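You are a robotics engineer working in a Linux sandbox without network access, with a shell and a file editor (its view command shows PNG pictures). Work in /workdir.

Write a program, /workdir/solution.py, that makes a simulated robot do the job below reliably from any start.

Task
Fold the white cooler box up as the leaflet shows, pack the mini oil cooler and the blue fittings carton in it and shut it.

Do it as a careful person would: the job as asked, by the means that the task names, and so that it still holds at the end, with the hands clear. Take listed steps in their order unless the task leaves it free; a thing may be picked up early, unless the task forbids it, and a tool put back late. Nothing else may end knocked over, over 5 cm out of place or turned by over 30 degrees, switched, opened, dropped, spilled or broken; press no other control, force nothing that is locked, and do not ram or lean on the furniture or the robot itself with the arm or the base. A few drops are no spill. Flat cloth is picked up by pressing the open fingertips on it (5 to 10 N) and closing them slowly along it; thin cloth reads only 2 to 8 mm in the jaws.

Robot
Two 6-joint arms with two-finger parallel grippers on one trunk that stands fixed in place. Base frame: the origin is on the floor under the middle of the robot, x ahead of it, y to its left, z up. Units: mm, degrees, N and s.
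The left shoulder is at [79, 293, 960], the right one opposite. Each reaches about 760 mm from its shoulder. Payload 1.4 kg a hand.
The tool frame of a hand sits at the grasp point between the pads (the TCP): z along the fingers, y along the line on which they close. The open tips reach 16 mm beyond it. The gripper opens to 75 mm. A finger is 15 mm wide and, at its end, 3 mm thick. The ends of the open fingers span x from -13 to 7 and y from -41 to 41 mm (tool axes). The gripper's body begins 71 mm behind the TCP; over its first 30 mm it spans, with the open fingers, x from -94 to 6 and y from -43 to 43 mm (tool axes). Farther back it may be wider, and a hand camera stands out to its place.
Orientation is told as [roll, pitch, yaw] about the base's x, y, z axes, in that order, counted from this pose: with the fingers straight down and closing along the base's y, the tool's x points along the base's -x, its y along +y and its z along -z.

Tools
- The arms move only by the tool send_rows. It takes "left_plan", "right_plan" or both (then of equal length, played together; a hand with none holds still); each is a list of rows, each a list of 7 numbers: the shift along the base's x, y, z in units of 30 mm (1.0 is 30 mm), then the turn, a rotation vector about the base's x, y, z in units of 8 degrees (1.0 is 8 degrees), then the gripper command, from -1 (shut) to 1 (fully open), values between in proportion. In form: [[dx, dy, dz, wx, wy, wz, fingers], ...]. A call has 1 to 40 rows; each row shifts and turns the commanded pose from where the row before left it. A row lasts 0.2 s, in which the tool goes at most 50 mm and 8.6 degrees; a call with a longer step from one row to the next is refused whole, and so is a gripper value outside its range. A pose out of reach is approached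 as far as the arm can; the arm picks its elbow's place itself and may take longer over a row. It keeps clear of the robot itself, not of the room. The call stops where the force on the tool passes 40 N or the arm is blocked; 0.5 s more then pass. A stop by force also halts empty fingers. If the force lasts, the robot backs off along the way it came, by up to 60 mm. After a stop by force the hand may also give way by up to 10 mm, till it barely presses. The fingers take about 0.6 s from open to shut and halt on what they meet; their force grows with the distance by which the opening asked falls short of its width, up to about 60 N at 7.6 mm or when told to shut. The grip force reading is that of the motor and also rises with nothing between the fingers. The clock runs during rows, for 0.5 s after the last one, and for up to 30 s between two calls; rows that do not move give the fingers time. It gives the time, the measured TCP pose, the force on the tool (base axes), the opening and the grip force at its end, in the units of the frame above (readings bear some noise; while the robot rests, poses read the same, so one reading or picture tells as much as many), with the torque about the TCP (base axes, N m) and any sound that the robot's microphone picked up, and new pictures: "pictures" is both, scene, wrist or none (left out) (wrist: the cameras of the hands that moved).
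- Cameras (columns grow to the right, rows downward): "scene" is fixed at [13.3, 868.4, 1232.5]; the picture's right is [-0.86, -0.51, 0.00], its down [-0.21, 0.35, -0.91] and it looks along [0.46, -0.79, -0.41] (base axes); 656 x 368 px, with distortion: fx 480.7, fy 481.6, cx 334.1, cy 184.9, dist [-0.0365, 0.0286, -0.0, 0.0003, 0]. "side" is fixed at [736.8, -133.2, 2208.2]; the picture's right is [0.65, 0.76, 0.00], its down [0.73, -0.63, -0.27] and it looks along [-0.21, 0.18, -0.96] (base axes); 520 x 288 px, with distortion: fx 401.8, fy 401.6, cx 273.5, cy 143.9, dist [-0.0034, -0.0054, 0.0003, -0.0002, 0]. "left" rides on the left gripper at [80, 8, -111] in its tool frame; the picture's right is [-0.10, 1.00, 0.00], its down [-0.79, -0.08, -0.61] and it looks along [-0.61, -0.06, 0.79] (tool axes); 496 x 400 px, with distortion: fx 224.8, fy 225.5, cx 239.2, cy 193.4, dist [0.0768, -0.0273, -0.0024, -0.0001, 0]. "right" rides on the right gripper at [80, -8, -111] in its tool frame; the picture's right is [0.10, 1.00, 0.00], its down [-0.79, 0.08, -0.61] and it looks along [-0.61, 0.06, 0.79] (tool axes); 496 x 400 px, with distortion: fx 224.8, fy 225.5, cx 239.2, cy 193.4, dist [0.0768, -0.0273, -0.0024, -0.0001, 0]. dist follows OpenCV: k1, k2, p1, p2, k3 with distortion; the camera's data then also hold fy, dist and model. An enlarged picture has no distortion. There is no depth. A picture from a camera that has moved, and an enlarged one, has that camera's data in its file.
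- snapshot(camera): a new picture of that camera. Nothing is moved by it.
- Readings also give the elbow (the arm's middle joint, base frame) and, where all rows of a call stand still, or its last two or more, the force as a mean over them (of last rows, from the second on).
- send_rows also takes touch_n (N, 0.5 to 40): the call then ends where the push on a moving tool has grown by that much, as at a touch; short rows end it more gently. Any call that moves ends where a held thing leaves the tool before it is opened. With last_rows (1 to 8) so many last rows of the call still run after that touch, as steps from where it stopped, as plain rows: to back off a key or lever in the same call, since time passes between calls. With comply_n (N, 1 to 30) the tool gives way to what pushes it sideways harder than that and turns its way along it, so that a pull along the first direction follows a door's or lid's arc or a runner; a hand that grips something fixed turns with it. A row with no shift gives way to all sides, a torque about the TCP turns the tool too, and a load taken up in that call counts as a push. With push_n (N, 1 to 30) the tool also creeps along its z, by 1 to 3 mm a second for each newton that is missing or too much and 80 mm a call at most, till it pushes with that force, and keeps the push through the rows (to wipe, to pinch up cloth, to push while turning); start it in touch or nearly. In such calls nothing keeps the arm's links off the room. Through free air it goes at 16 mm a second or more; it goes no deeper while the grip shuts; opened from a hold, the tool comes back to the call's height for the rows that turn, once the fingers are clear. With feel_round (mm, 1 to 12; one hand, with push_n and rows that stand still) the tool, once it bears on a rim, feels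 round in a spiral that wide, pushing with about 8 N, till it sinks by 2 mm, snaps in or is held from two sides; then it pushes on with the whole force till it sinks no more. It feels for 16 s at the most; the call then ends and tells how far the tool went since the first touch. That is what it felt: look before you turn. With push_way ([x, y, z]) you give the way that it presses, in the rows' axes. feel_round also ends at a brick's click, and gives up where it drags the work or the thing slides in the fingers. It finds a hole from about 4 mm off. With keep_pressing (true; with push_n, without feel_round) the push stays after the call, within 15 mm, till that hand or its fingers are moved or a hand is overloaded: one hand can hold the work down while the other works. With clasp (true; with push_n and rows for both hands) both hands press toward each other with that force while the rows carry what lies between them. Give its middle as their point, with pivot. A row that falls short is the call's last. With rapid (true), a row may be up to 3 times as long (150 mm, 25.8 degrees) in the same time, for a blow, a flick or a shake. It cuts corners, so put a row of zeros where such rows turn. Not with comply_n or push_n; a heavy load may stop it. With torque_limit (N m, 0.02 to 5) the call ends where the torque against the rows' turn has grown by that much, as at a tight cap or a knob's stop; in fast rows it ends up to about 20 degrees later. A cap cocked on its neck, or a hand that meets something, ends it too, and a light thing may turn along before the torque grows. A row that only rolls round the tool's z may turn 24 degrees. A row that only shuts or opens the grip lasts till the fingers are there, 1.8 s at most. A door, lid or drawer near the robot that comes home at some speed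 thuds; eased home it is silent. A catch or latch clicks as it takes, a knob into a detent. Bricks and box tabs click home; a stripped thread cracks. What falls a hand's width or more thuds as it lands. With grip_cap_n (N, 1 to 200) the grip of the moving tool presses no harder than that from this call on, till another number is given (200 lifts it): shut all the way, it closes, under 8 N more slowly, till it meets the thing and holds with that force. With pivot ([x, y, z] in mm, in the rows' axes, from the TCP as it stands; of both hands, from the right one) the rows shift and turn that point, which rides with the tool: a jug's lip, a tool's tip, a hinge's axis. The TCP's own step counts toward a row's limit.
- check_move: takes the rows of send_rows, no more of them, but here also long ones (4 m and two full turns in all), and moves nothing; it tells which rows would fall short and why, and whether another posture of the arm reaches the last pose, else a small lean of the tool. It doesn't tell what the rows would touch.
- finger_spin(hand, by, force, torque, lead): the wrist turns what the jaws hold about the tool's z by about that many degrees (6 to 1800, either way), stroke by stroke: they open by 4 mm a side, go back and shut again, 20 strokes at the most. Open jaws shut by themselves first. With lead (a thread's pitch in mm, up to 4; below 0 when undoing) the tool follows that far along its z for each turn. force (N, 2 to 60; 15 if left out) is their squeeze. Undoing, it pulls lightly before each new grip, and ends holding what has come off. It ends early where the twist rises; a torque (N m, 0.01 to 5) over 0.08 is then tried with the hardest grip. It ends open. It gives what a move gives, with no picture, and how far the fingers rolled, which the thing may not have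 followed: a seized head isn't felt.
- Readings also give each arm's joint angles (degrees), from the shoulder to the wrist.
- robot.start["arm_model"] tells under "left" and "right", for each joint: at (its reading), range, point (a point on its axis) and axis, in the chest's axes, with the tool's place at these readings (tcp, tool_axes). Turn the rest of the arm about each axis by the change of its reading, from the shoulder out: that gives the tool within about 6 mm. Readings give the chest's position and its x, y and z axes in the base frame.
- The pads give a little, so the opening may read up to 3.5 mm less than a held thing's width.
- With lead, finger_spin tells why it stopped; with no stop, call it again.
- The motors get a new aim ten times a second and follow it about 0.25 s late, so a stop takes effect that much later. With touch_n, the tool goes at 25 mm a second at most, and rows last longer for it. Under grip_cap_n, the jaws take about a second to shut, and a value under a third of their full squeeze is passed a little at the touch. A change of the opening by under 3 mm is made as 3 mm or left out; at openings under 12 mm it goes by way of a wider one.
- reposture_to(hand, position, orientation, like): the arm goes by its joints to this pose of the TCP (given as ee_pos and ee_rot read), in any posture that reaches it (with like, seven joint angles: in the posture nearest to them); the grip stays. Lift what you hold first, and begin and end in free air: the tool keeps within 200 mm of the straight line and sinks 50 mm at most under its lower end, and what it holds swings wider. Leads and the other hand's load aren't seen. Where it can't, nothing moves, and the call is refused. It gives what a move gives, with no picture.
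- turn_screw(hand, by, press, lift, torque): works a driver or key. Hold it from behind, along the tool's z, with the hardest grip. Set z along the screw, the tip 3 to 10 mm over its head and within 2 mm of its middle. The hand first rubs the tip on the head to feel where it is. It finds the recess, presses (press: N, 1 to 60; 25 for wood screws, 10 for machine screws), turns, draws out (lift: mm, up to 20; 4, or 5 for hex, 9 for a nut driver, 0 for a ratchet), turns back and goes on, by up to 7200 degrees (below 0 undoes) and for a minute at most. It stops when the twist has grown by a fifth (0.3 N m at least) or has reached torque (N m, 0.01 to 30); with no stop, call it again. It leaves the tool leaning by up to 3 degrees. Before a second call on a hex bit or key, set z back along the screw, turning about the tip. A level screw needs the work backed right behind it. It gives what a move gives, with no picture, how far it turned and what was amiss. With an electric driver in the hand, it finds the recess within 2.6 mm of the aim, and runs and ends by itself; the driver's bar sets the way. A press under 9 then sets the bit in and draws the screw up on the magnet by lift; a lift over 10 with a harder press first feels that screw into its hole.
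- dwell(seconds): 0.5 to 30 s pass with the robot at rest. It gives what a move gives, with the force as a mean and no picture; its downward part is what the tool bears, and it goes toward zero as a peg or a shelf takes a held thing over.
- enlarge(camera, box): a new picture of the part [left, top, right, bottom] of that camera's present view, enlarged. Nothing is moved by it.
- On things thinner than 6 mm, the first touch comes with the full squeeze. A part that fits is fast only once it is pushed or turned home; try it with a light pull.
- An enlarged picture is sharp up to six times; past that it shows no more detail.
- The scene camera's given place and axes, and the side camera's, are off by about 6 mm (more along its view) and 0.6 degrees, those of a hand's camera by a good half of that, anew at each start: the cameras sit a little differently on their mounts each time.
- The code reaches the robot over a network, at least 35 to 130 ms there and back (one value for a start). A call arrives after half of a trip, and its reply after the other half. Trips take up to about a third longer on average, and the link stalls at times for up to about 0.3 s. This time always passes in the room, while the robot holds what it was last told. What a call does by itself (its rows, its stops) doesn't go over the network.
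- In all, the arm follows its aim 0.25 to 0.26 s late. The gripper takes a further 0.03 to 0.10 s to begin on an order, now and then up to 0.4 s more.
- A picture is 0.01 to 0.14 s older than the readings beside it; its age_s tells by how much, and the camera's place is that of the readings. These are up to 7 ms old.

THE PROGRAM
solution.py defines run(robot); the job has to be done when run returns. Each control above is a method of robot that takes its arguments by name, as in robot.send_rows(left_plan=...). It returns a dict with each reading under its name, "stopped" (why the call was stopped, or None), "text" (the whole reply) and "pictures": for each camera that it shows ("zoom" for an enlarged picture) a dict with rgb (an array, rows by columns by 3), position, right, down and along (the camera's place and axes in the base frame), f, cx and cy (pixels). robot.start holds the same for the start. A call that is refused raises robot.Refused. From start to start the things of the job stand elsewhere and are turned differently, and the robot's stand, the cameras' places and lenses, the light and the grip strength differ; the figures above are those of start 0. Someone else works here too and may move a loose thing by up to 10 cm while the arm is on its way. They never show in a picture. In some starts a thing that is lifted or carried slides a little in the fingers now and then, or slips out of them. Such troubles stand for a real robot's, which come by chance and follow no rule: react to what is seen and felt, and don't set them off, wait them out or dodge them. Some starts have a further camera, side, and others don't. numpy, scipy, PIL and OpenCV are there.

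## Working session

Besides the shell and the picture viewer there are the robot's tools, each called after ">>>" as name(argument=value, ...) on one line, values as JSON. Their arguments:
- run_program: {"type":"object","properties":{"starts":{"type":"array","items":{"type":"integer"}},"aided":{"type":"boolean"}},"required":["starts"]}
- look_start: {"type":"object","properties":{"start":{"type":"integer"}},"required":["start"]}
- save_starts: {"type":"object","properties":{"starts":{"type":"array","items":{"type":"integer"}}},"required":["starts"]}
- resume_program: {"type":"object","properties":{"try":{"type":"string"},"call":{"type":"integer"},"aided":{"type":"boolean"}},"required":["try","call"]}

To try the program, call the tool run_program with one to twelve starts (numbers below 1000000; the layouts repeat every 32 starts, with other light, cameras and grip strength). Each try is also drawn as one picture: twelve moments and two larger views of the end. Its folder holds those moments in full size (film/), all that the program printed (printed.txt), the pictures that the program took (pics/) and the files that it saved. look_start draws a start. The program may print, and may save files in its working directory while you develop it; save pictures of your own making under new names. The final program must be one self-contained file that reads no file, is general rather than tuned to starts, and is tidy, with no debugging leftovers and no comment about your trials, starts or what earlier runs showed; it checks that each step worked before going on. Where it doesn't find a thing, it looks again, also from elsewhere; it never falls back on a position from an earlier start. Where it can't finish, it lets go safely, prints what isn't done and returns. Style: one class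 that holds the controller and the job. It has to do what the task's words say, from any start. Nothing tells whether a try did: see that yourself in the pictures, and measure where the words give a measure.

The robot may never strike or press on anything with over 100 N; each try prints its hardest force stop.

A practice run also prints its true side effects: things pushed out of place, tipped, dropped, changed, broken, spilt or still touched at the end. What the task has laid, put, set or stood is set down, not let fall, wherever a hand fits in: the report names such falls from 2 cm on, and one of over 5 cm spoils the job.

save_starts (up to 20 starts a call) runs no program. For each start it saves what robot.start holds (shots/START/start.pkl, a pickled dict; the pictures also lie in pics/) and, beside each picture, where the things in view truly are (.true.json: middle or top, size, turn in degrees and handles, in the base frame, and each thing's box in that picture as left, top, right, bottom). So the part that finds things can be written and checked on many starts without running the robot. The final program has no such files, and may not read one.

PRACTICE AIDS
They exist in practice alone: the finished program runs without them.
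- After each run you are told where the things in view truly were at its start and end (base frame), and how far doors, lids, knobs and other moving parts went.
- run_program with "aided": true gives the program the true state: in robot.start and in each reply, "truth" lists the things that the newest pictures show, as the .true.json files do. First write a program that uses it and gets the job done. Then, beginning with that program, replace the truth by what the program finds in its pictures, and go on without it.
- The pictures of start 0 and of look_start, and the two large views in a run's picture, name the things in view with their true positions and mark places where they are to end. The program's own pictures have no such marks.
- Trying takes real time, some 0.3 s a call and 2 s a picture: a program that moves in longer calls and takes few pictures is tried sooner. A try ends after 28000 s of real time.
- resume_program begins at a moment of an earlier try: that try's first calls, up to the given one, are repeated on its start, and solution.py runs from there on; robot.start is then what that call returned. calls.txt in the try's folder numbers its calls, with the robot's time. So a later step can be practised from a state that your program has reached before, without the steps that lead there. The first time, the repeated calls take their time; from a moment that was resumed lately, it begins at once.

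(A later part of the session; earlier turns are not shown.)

```bash
cd /workdir; ls; ls dev runs; wc -l dev/*.py; nproc; free -g
```

```text
dev
pics
runs
shots
solution.py
start0
dev:
__pycache__
base.py
cal.pkl
ctl.py
dry.py
e1.py
e2.py
fold.py
geo.py
lay.py
lg.py
m1.png
m2.png
model.pkl
mont.py
ortho.png
ortho.py
t1.py
t2.py
t3.py
t3b.py
t4.py
t5.py

runs:
002_start0
004_start0
005_start0
006_start10
006_start42
007_start10
007_start42
008_start10
009_start10
010_start10
011_start10
012_start10
013_start10
014_start10
015_start10
016_start10
017_start10
018_start10
019_start10
020_start10
021_start10
   34 dev/base.py
  184 dev/ctl.py
   47 dev/dry.py
   23 dev/e1.py
   29 dev/e2.py
  175 dev/fold.py
  151 dev/geo.py
   11 dev/lay.py
   14 dev/lg.py
   14 dev/mont.py
   25 dev/ortho.py
   20 dev/t1.py
   19 dev/t2.py
   33 dev/t3.py
   35 dev/t3b.py
   18 dev/t4.py
   17 dev/t5.py
  849 total
2
               total        used        free      shared  buff/cache   available
Mem:               3           0           3           0           0           3
Swap:              0           0           0
```

```bash
cd /workdir; cat dev/geo.py; cat dev/ctl.py
```

```text
import numpy as np, cv2
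from scipy.spatial.transform import Rotation as Rot
from scipy.optimize import least_squares
R0=np.diag([-1.,1.,-1.])
def rpy2R(rpy): return Rot.from_euler('xyz',rpy,degrees=True).as_matrix()@R0
def R2rpy(R): return Rot.from_matrix(R@R0.T).as_euler('xyz',degrees=True)
def rv(v): return cv2.Rodrigues(np.radians(np.asarray(v,float)))[0]
def logR(R): return np.degrees(Rot.from_matrix(R).as_rotvec())
def TF(R=None,p=(0,0,0)):
    T=np.eye(4); T[:3,3]=p
    if R is not None: T[:3,:3]=R
    return T
def inv(T): return TF(T[:3,:3].T,-T[:3,:3].T@T[:3,3])
def ap(T,P): return np.asarray(P,float)@T[:3,:3].T+T[:3,3]
def about(p,w):
    R=rv(w); p=np.asarray(p,float); return TF(R,p-R@p)
def twist(x): return TF(rv(x[3:6]),x[:3])
def untwist(T): return np.r_[T[:3,3],logR(T[:3,:3])]
def unit(v): v=np.asarray(v,float); return v/np.linalg.norm(v)
def camT(c): return TF(np.c_[c['right'],c['down'],c['along']],c['position'])
def project(c,Pc):
    z=np.maximum(Pc[...,2],1.); x=Pc[...,0]/z; y=Pc[...,1]/z
    if 'dist' in c:
        k1,k2,p1,p2,k3=c['dist']; r2=np.minimum(x*x+y*y,2.6); s=1+r2*(k1+r2*(k2+r2*k3))
        x,y=x*s+2*p1*x*y+p2*(r2+2*x*x),y*s+p1*(r2+2*y*y)+2*p2*x*y
    return np.stack([c['cx']+c['f']*x,c['cy']+c.get('fy',c['f'])*y],-1)
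# ---- arm
AX=np.array([[0,0,1],[0,1,0],[0,1,0],[0,1,0],[0,0,-1],[1,0,0]],float)
PT=np.array([[0,0,0],[20,0,0],[20,0,264],[265,0,324],[339,0,324],[339,0,324]],float)
QZ=np.array([0,0,90,0,90,0.])
LO=np.array([-148,-88,2,-88,2,-118.]);HI=np.array([173,118,175,88,178,118.])
TOOL0=TF(np.array([[0,0,1],[0,1,0],[-1,0,0.]]),(505.3,0,280))
SG={'left':np.array([-1,1,1,1,-1,-1.]),'right':np.ones(6)}
BASE={'left':np.array([60,300,960.]),'right':np.array([60,-300,960.])}
def fk(h,q,links=False):
    T=TF(None,BASE[h]); L=[]
    for a,p,d in zip(AX,PT,(np.asarray(q)-QZ)*SG[h]):
        T=T@about(p,a*d); L.append(T)
    return (T@TOOL0,L) if links else T@TOOL0
def ik(h,T):
    R=T[:3,:3]; W=T[:3,3]-166.3*R[:,2]-44*R[:,0]-BASE[h]
    a=np.arctan2(W[1],W[0]); r=np.hypot(W[0],W[1])-20
    M=rv([0,0,-np.degrees(a)])@R@TOOL0[:3,:3].T
    z=M[:,0]; b=np.arcsin(np.clip(-z[1],-1,1)); pit=np.arctan2(-z[2],z[0])
    if pit<-np.pi/2: pit+=2*np.pi
    N=(rv([0,np.degrees(pit),0])@rv([0,0,-np.degrees(b)])).T@M
    roll=np.arctan2(N[2,1],N[1,1])
    x=r-74*np.cos(pit); y=W[2]+74*np.sin(pit); d=np.hypot(x,y); l1,l2=264,np.hypot(245,60)
    c=(d*d-l1*l1-l2*l2)/(2*l1*l2)
    if abs(c)>1: return None
    e=np.arccos(c); j2=np.arctan2(x,y)-np.arctan2(l2*np.sin(e),l1+l2*np.cos(e)); j3=e-np.arctan2(245,60)
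    return np.degrees([a,j2,j3,pit-j2-j3,b,roll])*SG[h]+QZ
def margin(h,T):
    q=ik(h,T)
    return -99 if q is None else min((q-LO).min(),(HI-q).min(),q[2]-20)
def joints(r,h): return np.delete(r[h+'_joint angles'],2)
def toolT(r,h): return TF(rpy2R(r[h+'_ee_rot']),r[h+'_ee_pos'])
# ---- blank outline (right half)
HALF=[(0,-166.6),(33,-166.6),(35.3,-169.6),(65.5,-169.6),(68,-166.6),(85.4,-166.6),(88.3,-123.6),(88.5,-116.8),(92.9,-116.8),None,
      (95,-127),(124.4,-127),(134.4,-107),(134.4,-68.6),(136.5,-68.6),(136.5,68.6),(134.4,68.6),(134.4,101),(124.3,120.4),(95,120.4),None,
      (87.4,123.3),(94.4,124.7),(100.2,128.3),(109,137.3),(116.3,148.7),(123.8,163.5),(123.8,228.2),(87.4,243),(87.4,250),(81.5,250),(70,286),(0,286),None,
      (31.7,-68),(31.7,-62.7),(69,-62.7),(69,-68),(31.7,-68),None,(95,68.6),(95,120.4)][:-3]
def outline(step=4.):
    P=[];N=[]
    for sg in(1,-1):
        for a,b in zip(HALF,HALF[1:]):
            if a is None or b is None: continue
            a=np.array(a,float);b=np.array(b,float);L=np.linalg.norm(b-a)
            if L<5.5: continue
            n=max(1,int((L-3)/step)); t=(b-a)/L
            for s in (np.arange(n)+.5)/n*(L-3)+1.5:
                P.append([(a+t*s)[0]*sg,(a+t*s)[1],1.5]);N.append([t[1]*sg,-t[0],0])
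    return np.array(P),np.array(N)
OP,ON=outline()
def find_edges(img,uv,n,reach):
    s=np.arange(-reach-2,reach+2.01,.5)
    X=uv[:,None,:]+n[:,None,:]*s[None,:,None]
    v=cv2.remap(img,X[...,0].astype('f4'),X[...,1].astype('f4'),cv2.INTER_LINEAR,borderMode=cv2.BORDER_REPLICATE)
    g=(v[:,:-4]-v[:,4:])
    sc=g*np.exp(-.5*(s[2:-2]/(1.5*reach))**2)
    k=np.clip(sc.argmax(1),1,g.shape[1]-2); i=np.arange(len(k))
    a,b,c=g[i,k-1],g[i,k],g[i,k+1]
    off=s[2:-2][k]+.5*np.clip(.5*(a-c)/np.minimum(a-2*b+c,-1e-6),-1,1)
    return off,b,v[i,k],v[i,k+4]
def fit_flat(c,Tcb,reaches=(25,14,8,4,2.5,2.5),mask=None):
    """pose of blank in the camera frame"""
    img=cv2.GaussianBlur(c['rgb'][...,2].astype('f4'),(0,0),.7); h,w=img.shape
    white=np.percentile(img,85)
    for reach in reaches:
        Pc=ap(Tcb,OP); uv=project(c,Pc); tg=np.cross([0,0,1.],ON)
        t=project(c,ap(Tcb,OP+tg*.5))-uv; t/=np.linalg.norm(t,axis=1)[:,None]+1e-9
        n=np.c_[t[:,1],-t[:,0]]; n*=np.sign(((project(c,ap(Tcb,OP+ON*.5))-uv)*n).sum(1))[:,None]
        ok=(Pc[:,2]>30)&(uv[:,0]>3)&(uv[:,0]<w-4)&(uv[:,1]>3)&(uv[:,1]<h-4)&(np.hypot(Pc[:,0],Pc[:,1])<1.6*Pc[:,2])
        off,g,vi,vo=find_edges(img,uv,n,reach)
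        tgt=uv+n*off[:,None]
        if mask is not None:
            q=np.clip(tgt.round().astype(int),0,[w-1,h-1]); ok&=~mask[q[:,1],q[:,0]]
        vis=ok.sum()
        ok&=(g>.13*white)&(vi>.55*white)
        if ok.sum()<15: return Tcb,0,9,None
        cen=OP[ok].mean(0); C=TF(None,cen)
        f=lambda x: ((project(c,ap(Tcb@C@twist(x)@inv(C),OP[ok]))-tgt[ok])*n[ok]).sum(1)
        r=least_squares(f,np.zeros(6),loss='cauchy',f_scale=max(.3,reach/6),max_nfev=15)
        Tcb=Tcb@C@twist(r.x)@inv(C)
    good=abs(r.fun)<.7
    return Tcb,int(good.sum()),float(np.median(abs(r.fun))),(OP[ok][good],tgt[ok][good],n[ok][good])
def finger_mask(c,width,Tct,grow=3):
    h,w=c['rgb'].shape[:2]; m=np.zeros((h,w),'u1')
    for sg in(1,-1):
        for part in ([(x,y,z) for x,y,z in [(6.5,0,16),(-5,0,16),(6.5,3,16),(-5,3,16),(6.5,0,-10),(6.5,7,-10),(-30,0,-10),(-30,5,-10)]],
                     [(6.5,0,-10),(6.5,7,-10),(-30,0,-10),(-30,5,-10),(6.5,0,-62),(6.5,23,-62),(6.5,23,-48),(-94,0,-62),(-94,10,-62)]):
            P=np.array(part,float);P[:,1]=sg*(P[:,1]+width/2)
            cv2.fillConvexPoly(m,cv2.convexHull(project(c,ap(Tct,P)).round().astype('i4')),1)
    P=np.array([(x,y,z) for x in(6,-94) for y in(-45,45) for z in(-60,-100)],float)
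    cv2.fillConvexPoly(m,cv2.convexHull(project(c,ap(Tct,P)).round().astype('i4')),1)
    return cv2.dilate(m,np.ones((2*grow+1,)*2,'u1'))>0
def boxT(x,y,yaw,z=741.5): return TF(rv([0,0,yaw]),(x,y,z))
def truth_box(tr):
    T={t['name'].replace('white cooler box','').strip():t for t in tr}
    return T
def rays(c,uv):
    uv=np.asarray(uv,float); x=(uv[...,0]-c['cx'])/c['f']; y=(uv[...,1]-c['cy'])/c.get('fy',c['f'])
    if 'dist' in c:
        K=np.array([[c['f'],0,c['cx']],[0,c.get('fy',c['f']),c['cy']],[0,0,1]])
        xy=cv2.undistortPoints(uv.reshape(-1,1,2),K,np.array(c['dist'],float)).reshape(uv.shape); x,y=xy[...,0],xy[...,1]
    return np.stack([x,y,np.ones_like(x)],-1)
def tip_ray(z,Tct,sg):
    """camera ray to the apex of a finger in an enlarged picture"""
    g=cv2.GaussianBlur(z['rgb'][...,0].astype('f4'),(0,0),1.)
    a=project(z,ap(Tct,[6.5,0,16])); b=project(z,ap(Tct,[6.5,0,6])); d=unit(a-b)
    dark=np.percentile(g,4); bright=np.percentile(g,70)
    m=(g<dark+.42*(bright-dark)).astype('u1')
    m=cv2.morphologyEx(m,cv2.MORPH_OPEN,np.ones((9,9),'u1'))
    n,lab,st,_=cv2.connectedComponentsWithStats(m)
    k=1+np.argmax([(lab[-5]==i).sum() for i in range(1,n)])
    yy,xx=np.nonzero(lab==k); P=np.c_[xx,yy]; t=P@d; top=np.sort(t)[-4]
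    side=np.array([-d[1],d[0]]); band=P[(t>top-9)&(t<top-3)]@side
    uv=d*top+side*band.mean()
    return rays(z,uv),uv,np.ptp(band)
def jac(h,q,point=(0,0,0)):
    T,L=fk(h,q,True); P=ap(T,point); J=np.zeros((6,6))
    for j in range(6):
        a=L[j][:3,:3]@AX[j]*SG[h][j]; J[:3,j]=np.cross(a,P-ap(L[j],PT[j]))/1000; J[3:,j]=a
    return J
def grav(h,q):
    T,L=fk(h,q,True); tau=np.zeros(6)
    for i,p,m in [(1,[20,0,130],1.4),(2,[140,0,324],1.0),(3,[320,0,340],.45),(4,[370,0,324],.4),(5,[410,0,324],.6)]:
        P=ap(L[i],p)
        for j in range(i+1):
            a=L[j][:3,:3]@AX[j]*SG[h][j]; d=P-ap(L[j],PT[j]); tau[j]+=-9.81*m*(d[1]*a[0]-d[0]*a[1])/1000
    return tau
import pickle,time,copy
from geo import *
np.set_printoptions(precision=1,suppress=True,linewidth=200)
KJ=np.array([80,80,80,18,11,10.]); H=('left','right'); FR=np.array([.25,.85,.55,.55,.5,.4])
SHORT={'left side':'LS','right side':'RS','left front ear':'LF','right front ear':'RF','left back ear':'LB','right back ear':'RB','front wall':'FW','wall top':'WT','inner wall':'IW','back wall':'BW','lid':'LID','left lid wing':'LW','right lid wing':'RW','lid flap':'TK'}
def lerp(A,B,s):
    return TF(rv(logR(B[:3,:3]@A[:3,:3].T)*s)@A[:3,:3],A[:3,3]*(1-s)+B[:3,3]*s)
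def frame(z,x=None,y=None):
    z=unit(z)
    if x is None: x=np.cross(y,z)
    x=unit(np.asarray(x,float)-z*(z@np.asarray(x,float))); return np.c_[x,np.cross(z,x),z]
class Ctl:
    def __init__(s,robot):
        s.r=robot; s.last=dict(robot.start); s.log=[('start',{},robot.start,{})]
        s.g={h:robot.start[h+'_width'] for h in H}
        s.cmd={h:toolT(robot.start,h) for h in H}
        s.dR={h:np.eye(3) for h in H}; s.dp={h:np.zeros(3) for h in H}
        s.want={h:s.cmd[h].copy() for h in H}; s.sgn={h:np.zeros(6) for h in H}; s.mount={}; s.model=None; s.F={h:np.zeros(3) for h in H}; s.off={h:np.array([0,0,16.]) for h in H}; s.bias={h:np.zeros(3) for h in H}; s.ang={}; s.quiet=False; s.B=None
        s.see(robot.start)
    def see(s,r):
        if 'truth' not in r: return
        T=truth_box(r['truth']); s.T=T
        for n,k in SHORT.items():
            if n in T: s.ang[k]=T[n]['now']
        if '' in T:
            b=T['']; c=np.array(b['centre'][:2]); a=b['yaw']; s.tb=(b['centre'],b['yaw'],b.get('tilt'))
            s.Bt=boxT(c[0],c[1],a)
            PV={'left side':(-91.5,0),'right side':(91.5,0),'front wall':(0,-71.6),'back wall':(0,71.5)}
            A=[(0,0)]+[PV[n] for n in PV if n in T]; Bp=[c]+[T[n]['pivot'][:2] for n in PV if n in T]
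            if len(A)>2:
                A=np.array(A,float);Bp=np.array(Bp,float); z=((Bp-Bp.mean(0))@[1,1j]*np.conj((A-A.mean(0))@[1,1j])).sum(); z/=abs(z)
                o=Bp.mean(0)@[1,1j]-z*(A.mean(0)@[1,1j]); s.Bt=boxT(o.real,o.imag,np.degrees(np.angle(z)))
    def call(s,name,**kw):
        r=getattr(s.r,name)(**kw)
        if 'left_ee_pos' in r: s.last.update(r)
        s.see(r)
        s.log.append((name,kw,r,{h:s.cmd[h].copy() for h in H},copy.deepcopy({k:getattr(s,k) for k in('want','F','g','sgn','off','B','bias','ang')})))
        return r
    def resume(s,run,n):
        L=pickle.load(open('/workdir/runs/%s/log.pkl'%run,'rb'))[:n+1]; e=L[n]; s.log=L; s.cmd=e[3]
        if len(e)>4:
            a=s.ang; s.__dict__.update(e[4]); s.ang.update(a)
        else:
            s.B=s.Bt; s.g={h:0 for h in H}
        if len(e)>4 and e[2].get('stopped'):
            for h in H:
                if h+'_plan' in e[1]: s.cmd[h]=s.read(h); s.want[h]=s.read(h)
    def save(s): pickle.dump(s.log,open('log.pkl','wb'))
    def read(s,h): return toolT(s.last,h)
    def true(s,h,T=None):
        T=s.read(h) if T is None else T
        if s.model:
            X=s.model[h]; q=ik(h,T)
            if q is None: return T
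            return twist(X[3])@fk(h,q+X[0]+X[1]*grav(h,q))
        return TF(s.dR[h]@T[:3,:3],T[:3,3]+s.dp[h])
    def raw(s,h,T):
        if s.model:
            A=T
            for i in range(3): A=T@inv(s.true(h,A))@A if False else A@inv(s.true(h,A))@T
            return A
        return TF(s.dR[h].T@T[:3,:3],T[:3,3]-s.dp[h])
    def use(s,tag):
        M=pickle.load(open('/workdir/dev/model.pkl','rb')); s.model={h:M[tag,h] for h in H}
    def settle(s,h,tol=1.,n=3,off=None):
        for i in range(n):
            off_=s.off[h] if off is None else off
            e=ap(s.want[h],off_)-ap(s.read(h),off_)
            if np.linalg.norm(e)<tol: break
            s.bias[h]=s.bias[h]+e*.8; q=s.quiet; s.quiet=True; s.play({h:[s.want[h]]}); s.quiet=q
    def show(s,tag,hs=H):
        o='%d %s'%(len(s.log)-1,tag)
        for h in hs:
            T=s.true(h); T=inv(s.B)@T if s.B is not None else T
            o+=' %s%s F%s w%.1f'%(h[0],ap(T,s.off[h]),s.B[:3,:3].T@np.array(s.last.get(h+'_wrist_force')),s.last[h+'_width'])
        o+=' '+' '.join('%s%.0f'%(k,v) for k,v in s.ang.items() if abs(v)>.6)+' B%d,%d,%d,%d,%d'%(*s.tb[0],s.tb[1],s.tb[2])
        if s.last.get('stopped'): o+=' STOP '+s.last['stopped']
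        print(o.replace('.0,',',').replace('.0]',']').replace('  ',' '))
    def play(s,paths,grips=None,tag='',comp=1.,F=None,**kw):
        F0={h:s.F[h].copy() for h in H}
        for h in (F or {}): s.F[h]=s.B[:3,:3]@np.array(F[h],float)
        """paths: hand -> list of raw poses, one per row"""
        n=max(len(p) for p in paths.values())
        for i0 in range(0,n,40):
            plans={}
            for h,P in paths.items():
                rows=[];A=s.cmd[h]
                for i in range(i0,min(n,i0+40)):
                    Bm=P[min(i,len(P)-1)]
                    qa,qb=ik(h,s.want[h]),ik(h,Bm); s.want[h]=Bm
                    if qa is not None and qb is not None:
                        s.sgn[h]=np.clip(s.sgn[h]+(qb-qa)/.15,-1,1)
                        f=F0[h]+(s.F[h]-F0[h])*min(1,(i+1)/len(P)); dq=np.degrees(jac(h,qb,s.off[h])[:3].T@f/KJ)
                        Bm=TF(None,s.bias[h])@fk(h,np.clip(qb+dq+comp*FR*s.sgn[h],LO+.3,HI-.3))
                    A0=A; dpp=np.linalg.norm(Bm[:3,3]-A[:3,3])/49; dww=np.linalg.norm(logR(Bm[:3,:3]@A[:3,:3].T))/8.5
                    if max(dpp,dww)>1: Bm=lerp(A,Bm,1/max(dpp,dww))
                    if grips and h in grips: s.g[h]=grips[h][min(i,len(grips[h])-1)]
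                    rows.append([float(v) for v in np.r_[(Bm[:3,3]-A[:3,3])/30,logR(Bm[:3,:3]@A[:3,:3].T)/8,np.clip(s.g[h]/37.5-1,-1,1)]]); A=Bm
                plans[h+'_plan']=rows; s.cmd[h]=A
            k={a:b for a,b in kw.items() if b is not None}
            if i0+40<n: k.pop('pictures',None)
            r=s.call('send_rows',**plans,**k)
            odd=[(a,b) for a,b in r.items() if 'reach' in a or 'sound' in a or 'heard' in a]
            if odd: print('   !!',odd)
            if r['stopped'] or any('reach' in a for a,b in odd):
                for h in paths: s.cmd[h]=s.read(h); s.want[h]=s.read(h); s.sgn[h]*=0
                break
        if not s.quiet: s.show(tag,list(paths))
        return r
    def line(s,h,Ts,step=25.,turn=7.):
        A=s.want[h];P=[]
        for T in Ts:
            T=s.raw(h,T)
            n=max(1,int(np.ceil(max(np.linalg.norm(T[:3,3]-A[:3,3])/step,np.linalg.norm(logR(T[:3,:3]@A[:3,:3].T))/turn))))
            P+=[lerp(A,T,(i+1)/n) for i in range(n)]; A=T
        return P
    def move(s,h,*Ts,step=25.,turn=7.,g=None,hold=0,f=None,**kw):
        if f is not None: kw['F']={h:f}
        P=s.line(h,Ts,step,turn) or [s.want[h]]; P+=[P[-1]]*hold
        return s.play({h:P},{h:[g]} if g is not None else None,**kw)
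    def jline(s,h,T,step=40.):
        qa=ik(h,s.want[h]); qb=ik(h,s.raw(h,T)); n=1
        while True:
            P=[fk(h,qa+(qb-qa)*i/n) for i in range(n+1)]
            if all(np.linalg.norm(a[:3,3]-b[:3,3])<step and np.linalg.norm(logR(a[:3,:3]@b[:3,:3].T))<8 for a,b in zip(P,P[1:])): return P[1:]
            n+=1
    def jmove(s,h,T,g=None,hold=0,**kw):
        P=s.jline(h,T); P+=[P[-1]]*hold
        return s.play({h:P},{h:[g]} if g is not None else None,**kw)
    def tips(s,h):
        c=s.r.start['pictures'][h] if h in s.r.start.get('pictures',{}) else None
        Tct=None; R=[]
        for sg in(-1,1):
            if Tct is None:
                c=s.call('snapshot',camera=h)['pictures'][h]; Tct=inv(camT(c))@s.read(h)
            u,v=project(c,ap(Tct,[6.5,sg*39,16]))
            z=s.call('enlarge',camera=h,box=[u-41,v-25,u+41,v+41])['pictures']['zoom']; R.append(tip_ray(z,Tct,sg)[0])
        def f(x):
            P=ap(Tct,np.array([[6,-39,16],[6,39,16]])+x); return np.ravel(P[:,:2]/P[:,2:]-np.array(R)[:,:2])*146
        r=least_squares(f,np.zeros(3)); s.mount[h]=Tct@TF(None,r.x); print('   tips',h,r.x,r.fun)
    def at(s,p,z,x=None,y=None,off=(0,0,16)):
        """tool pose whose point off lies at p (box frame)"""
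        R=frame(z,x,y); return s.B@TF(R,np.array(p,float)-R@np.array(off,float))
    def look(s,h,B=None,new=True):
        """flat blank: learn the arm's error against the box pose B"""
        c=s.call('snapshot',camera=h)['pictures'][h] if new else s.last['pictures'][h]
        Tct=s.mount.get(h,inv(camT(c))@s.read(h)); B=s.B if B is None else B
        Tcb,ng,e,_=fit_flat(c,Tct@inv(s.true(h))@B,mask=finger_mask(c,s.last[h+'_width'],Tct))
        T=B@inv(Tcb)@Tct; Rd=s.read(h)
        if ng>40: s.dR[h]=T[:3,:3]@Rd[:3,:3].T; s.dp[h]=T[:3,3]-Rd[:3,3]
        print('   look',h,ng,'%.2f'%e,s.dp[h],logR(s.dR[h]))
def dn(a,d=(1,0,0)): # fingers lean by a degrees toward d
    return unit(d)*np.sin(np.radians(a))+[0,0,-np.cos(np.radians(a))]
def cs(a): return np.cos(np.radians(a)),np.sin(np.radians(a))
def prep(d):
    for h,sg in(('right',1),('left',-1)):
        o='left' if h=='right' else 'right'
        d.jmove(h,d.at((sg*60,0,60),dn(25,(-sg,0,0)),x=(0,-1,0)),g=75); d.tips(h); d.look(h)
        d.jmove(h,d.at((sg*170,0,90),dn(25,(-sg,0,0)),x=(0,-1,0)))
def rebox(d,h):
    """flat blank moved: re-find it in the plane"""
    c=d.call('snapshot',camera=h)['pictures'][h]; Tct=d.mount.get(h,inv(camT(c))@d.read(h))
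    Tcb,ng,e,_=fit_flat(c,Tct@inv(d.true(h))@d.B,mask=finger_mask(c,d.last[h+'_width'],Tct))
    if ng>40:
        B=d.true(h)@inv(Tct)@Tcb; d.B=boxT(B[0,3],B[1,3],np.degrees(np.arctan2(B[1,0],B[0,0])))
        T=d.B@inv(Tcb)@Tct; Rd=d.read(h); d.dR[h]=T[:3,:3]@Rd[:3,:3].T; d.dp[h]=T[:3,3]-Rd[:3,3]
    print('   rebox',h,ng,'%.2f'%e,d.dp[h],logR(d.dR[h]),d.B[:2,3])
def nat(h,p,lean=15,roll=0,off=(0,0,16),m=8):
    """tool pose with tip at p (base frame), leaning away from the shoulder"""
    d=np.array(p,float)-BASE[h]; d[2]=0; d=unit(d)
    for a in range(lean,70,3):
        R=frame(dn(a,d),-d)@rv([0,0,roll]); T=TF(R,np.array(p,float)-R@np.array(off,float))
        if margin(h,T)>m and margin(h,TF(None,d*15)@T)>m: break
    return T
def drag(d,Bto,pts,press=6):
    B0=d.B; q=d.quiet; d.quiet=True; RO={'left':-40,'right':40}
    for h in H: d.off[h]=np.array([0,0,16.])
    P=lambda h,B,z:nat(h,ap(B,np.r_[pts[h],z]),20,RO[h])
    d.play({h:d.jline(h,P(h,B0,50)) for h in H},{h:[0] for h in H})
    d.play({h:d.line(h,[P(h,B0,2)],10) for h in H}); d.play({h:[d.want[h]]*2 for h in H},F={h:(0,0,-press) for h in H}); d.show('on')
    c=np.array([0,50,0]); n=25
    Bs=[lerp(B0@TF(None,c),Bto@TF(None,c),s)@TF(None,-c) for s in np.linspace(0,1,n)[1:]]
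    d.play({h:[d.raw(h,P(h,B,2)) for B in Bs] for h in H}); d.B=Bto; d.show('dragged')
    d.play({h:d.line(h,[P(h,Bto,50)],10) for h in H},F={h:(0,0,0) for h in H}); d.quiet=q
```

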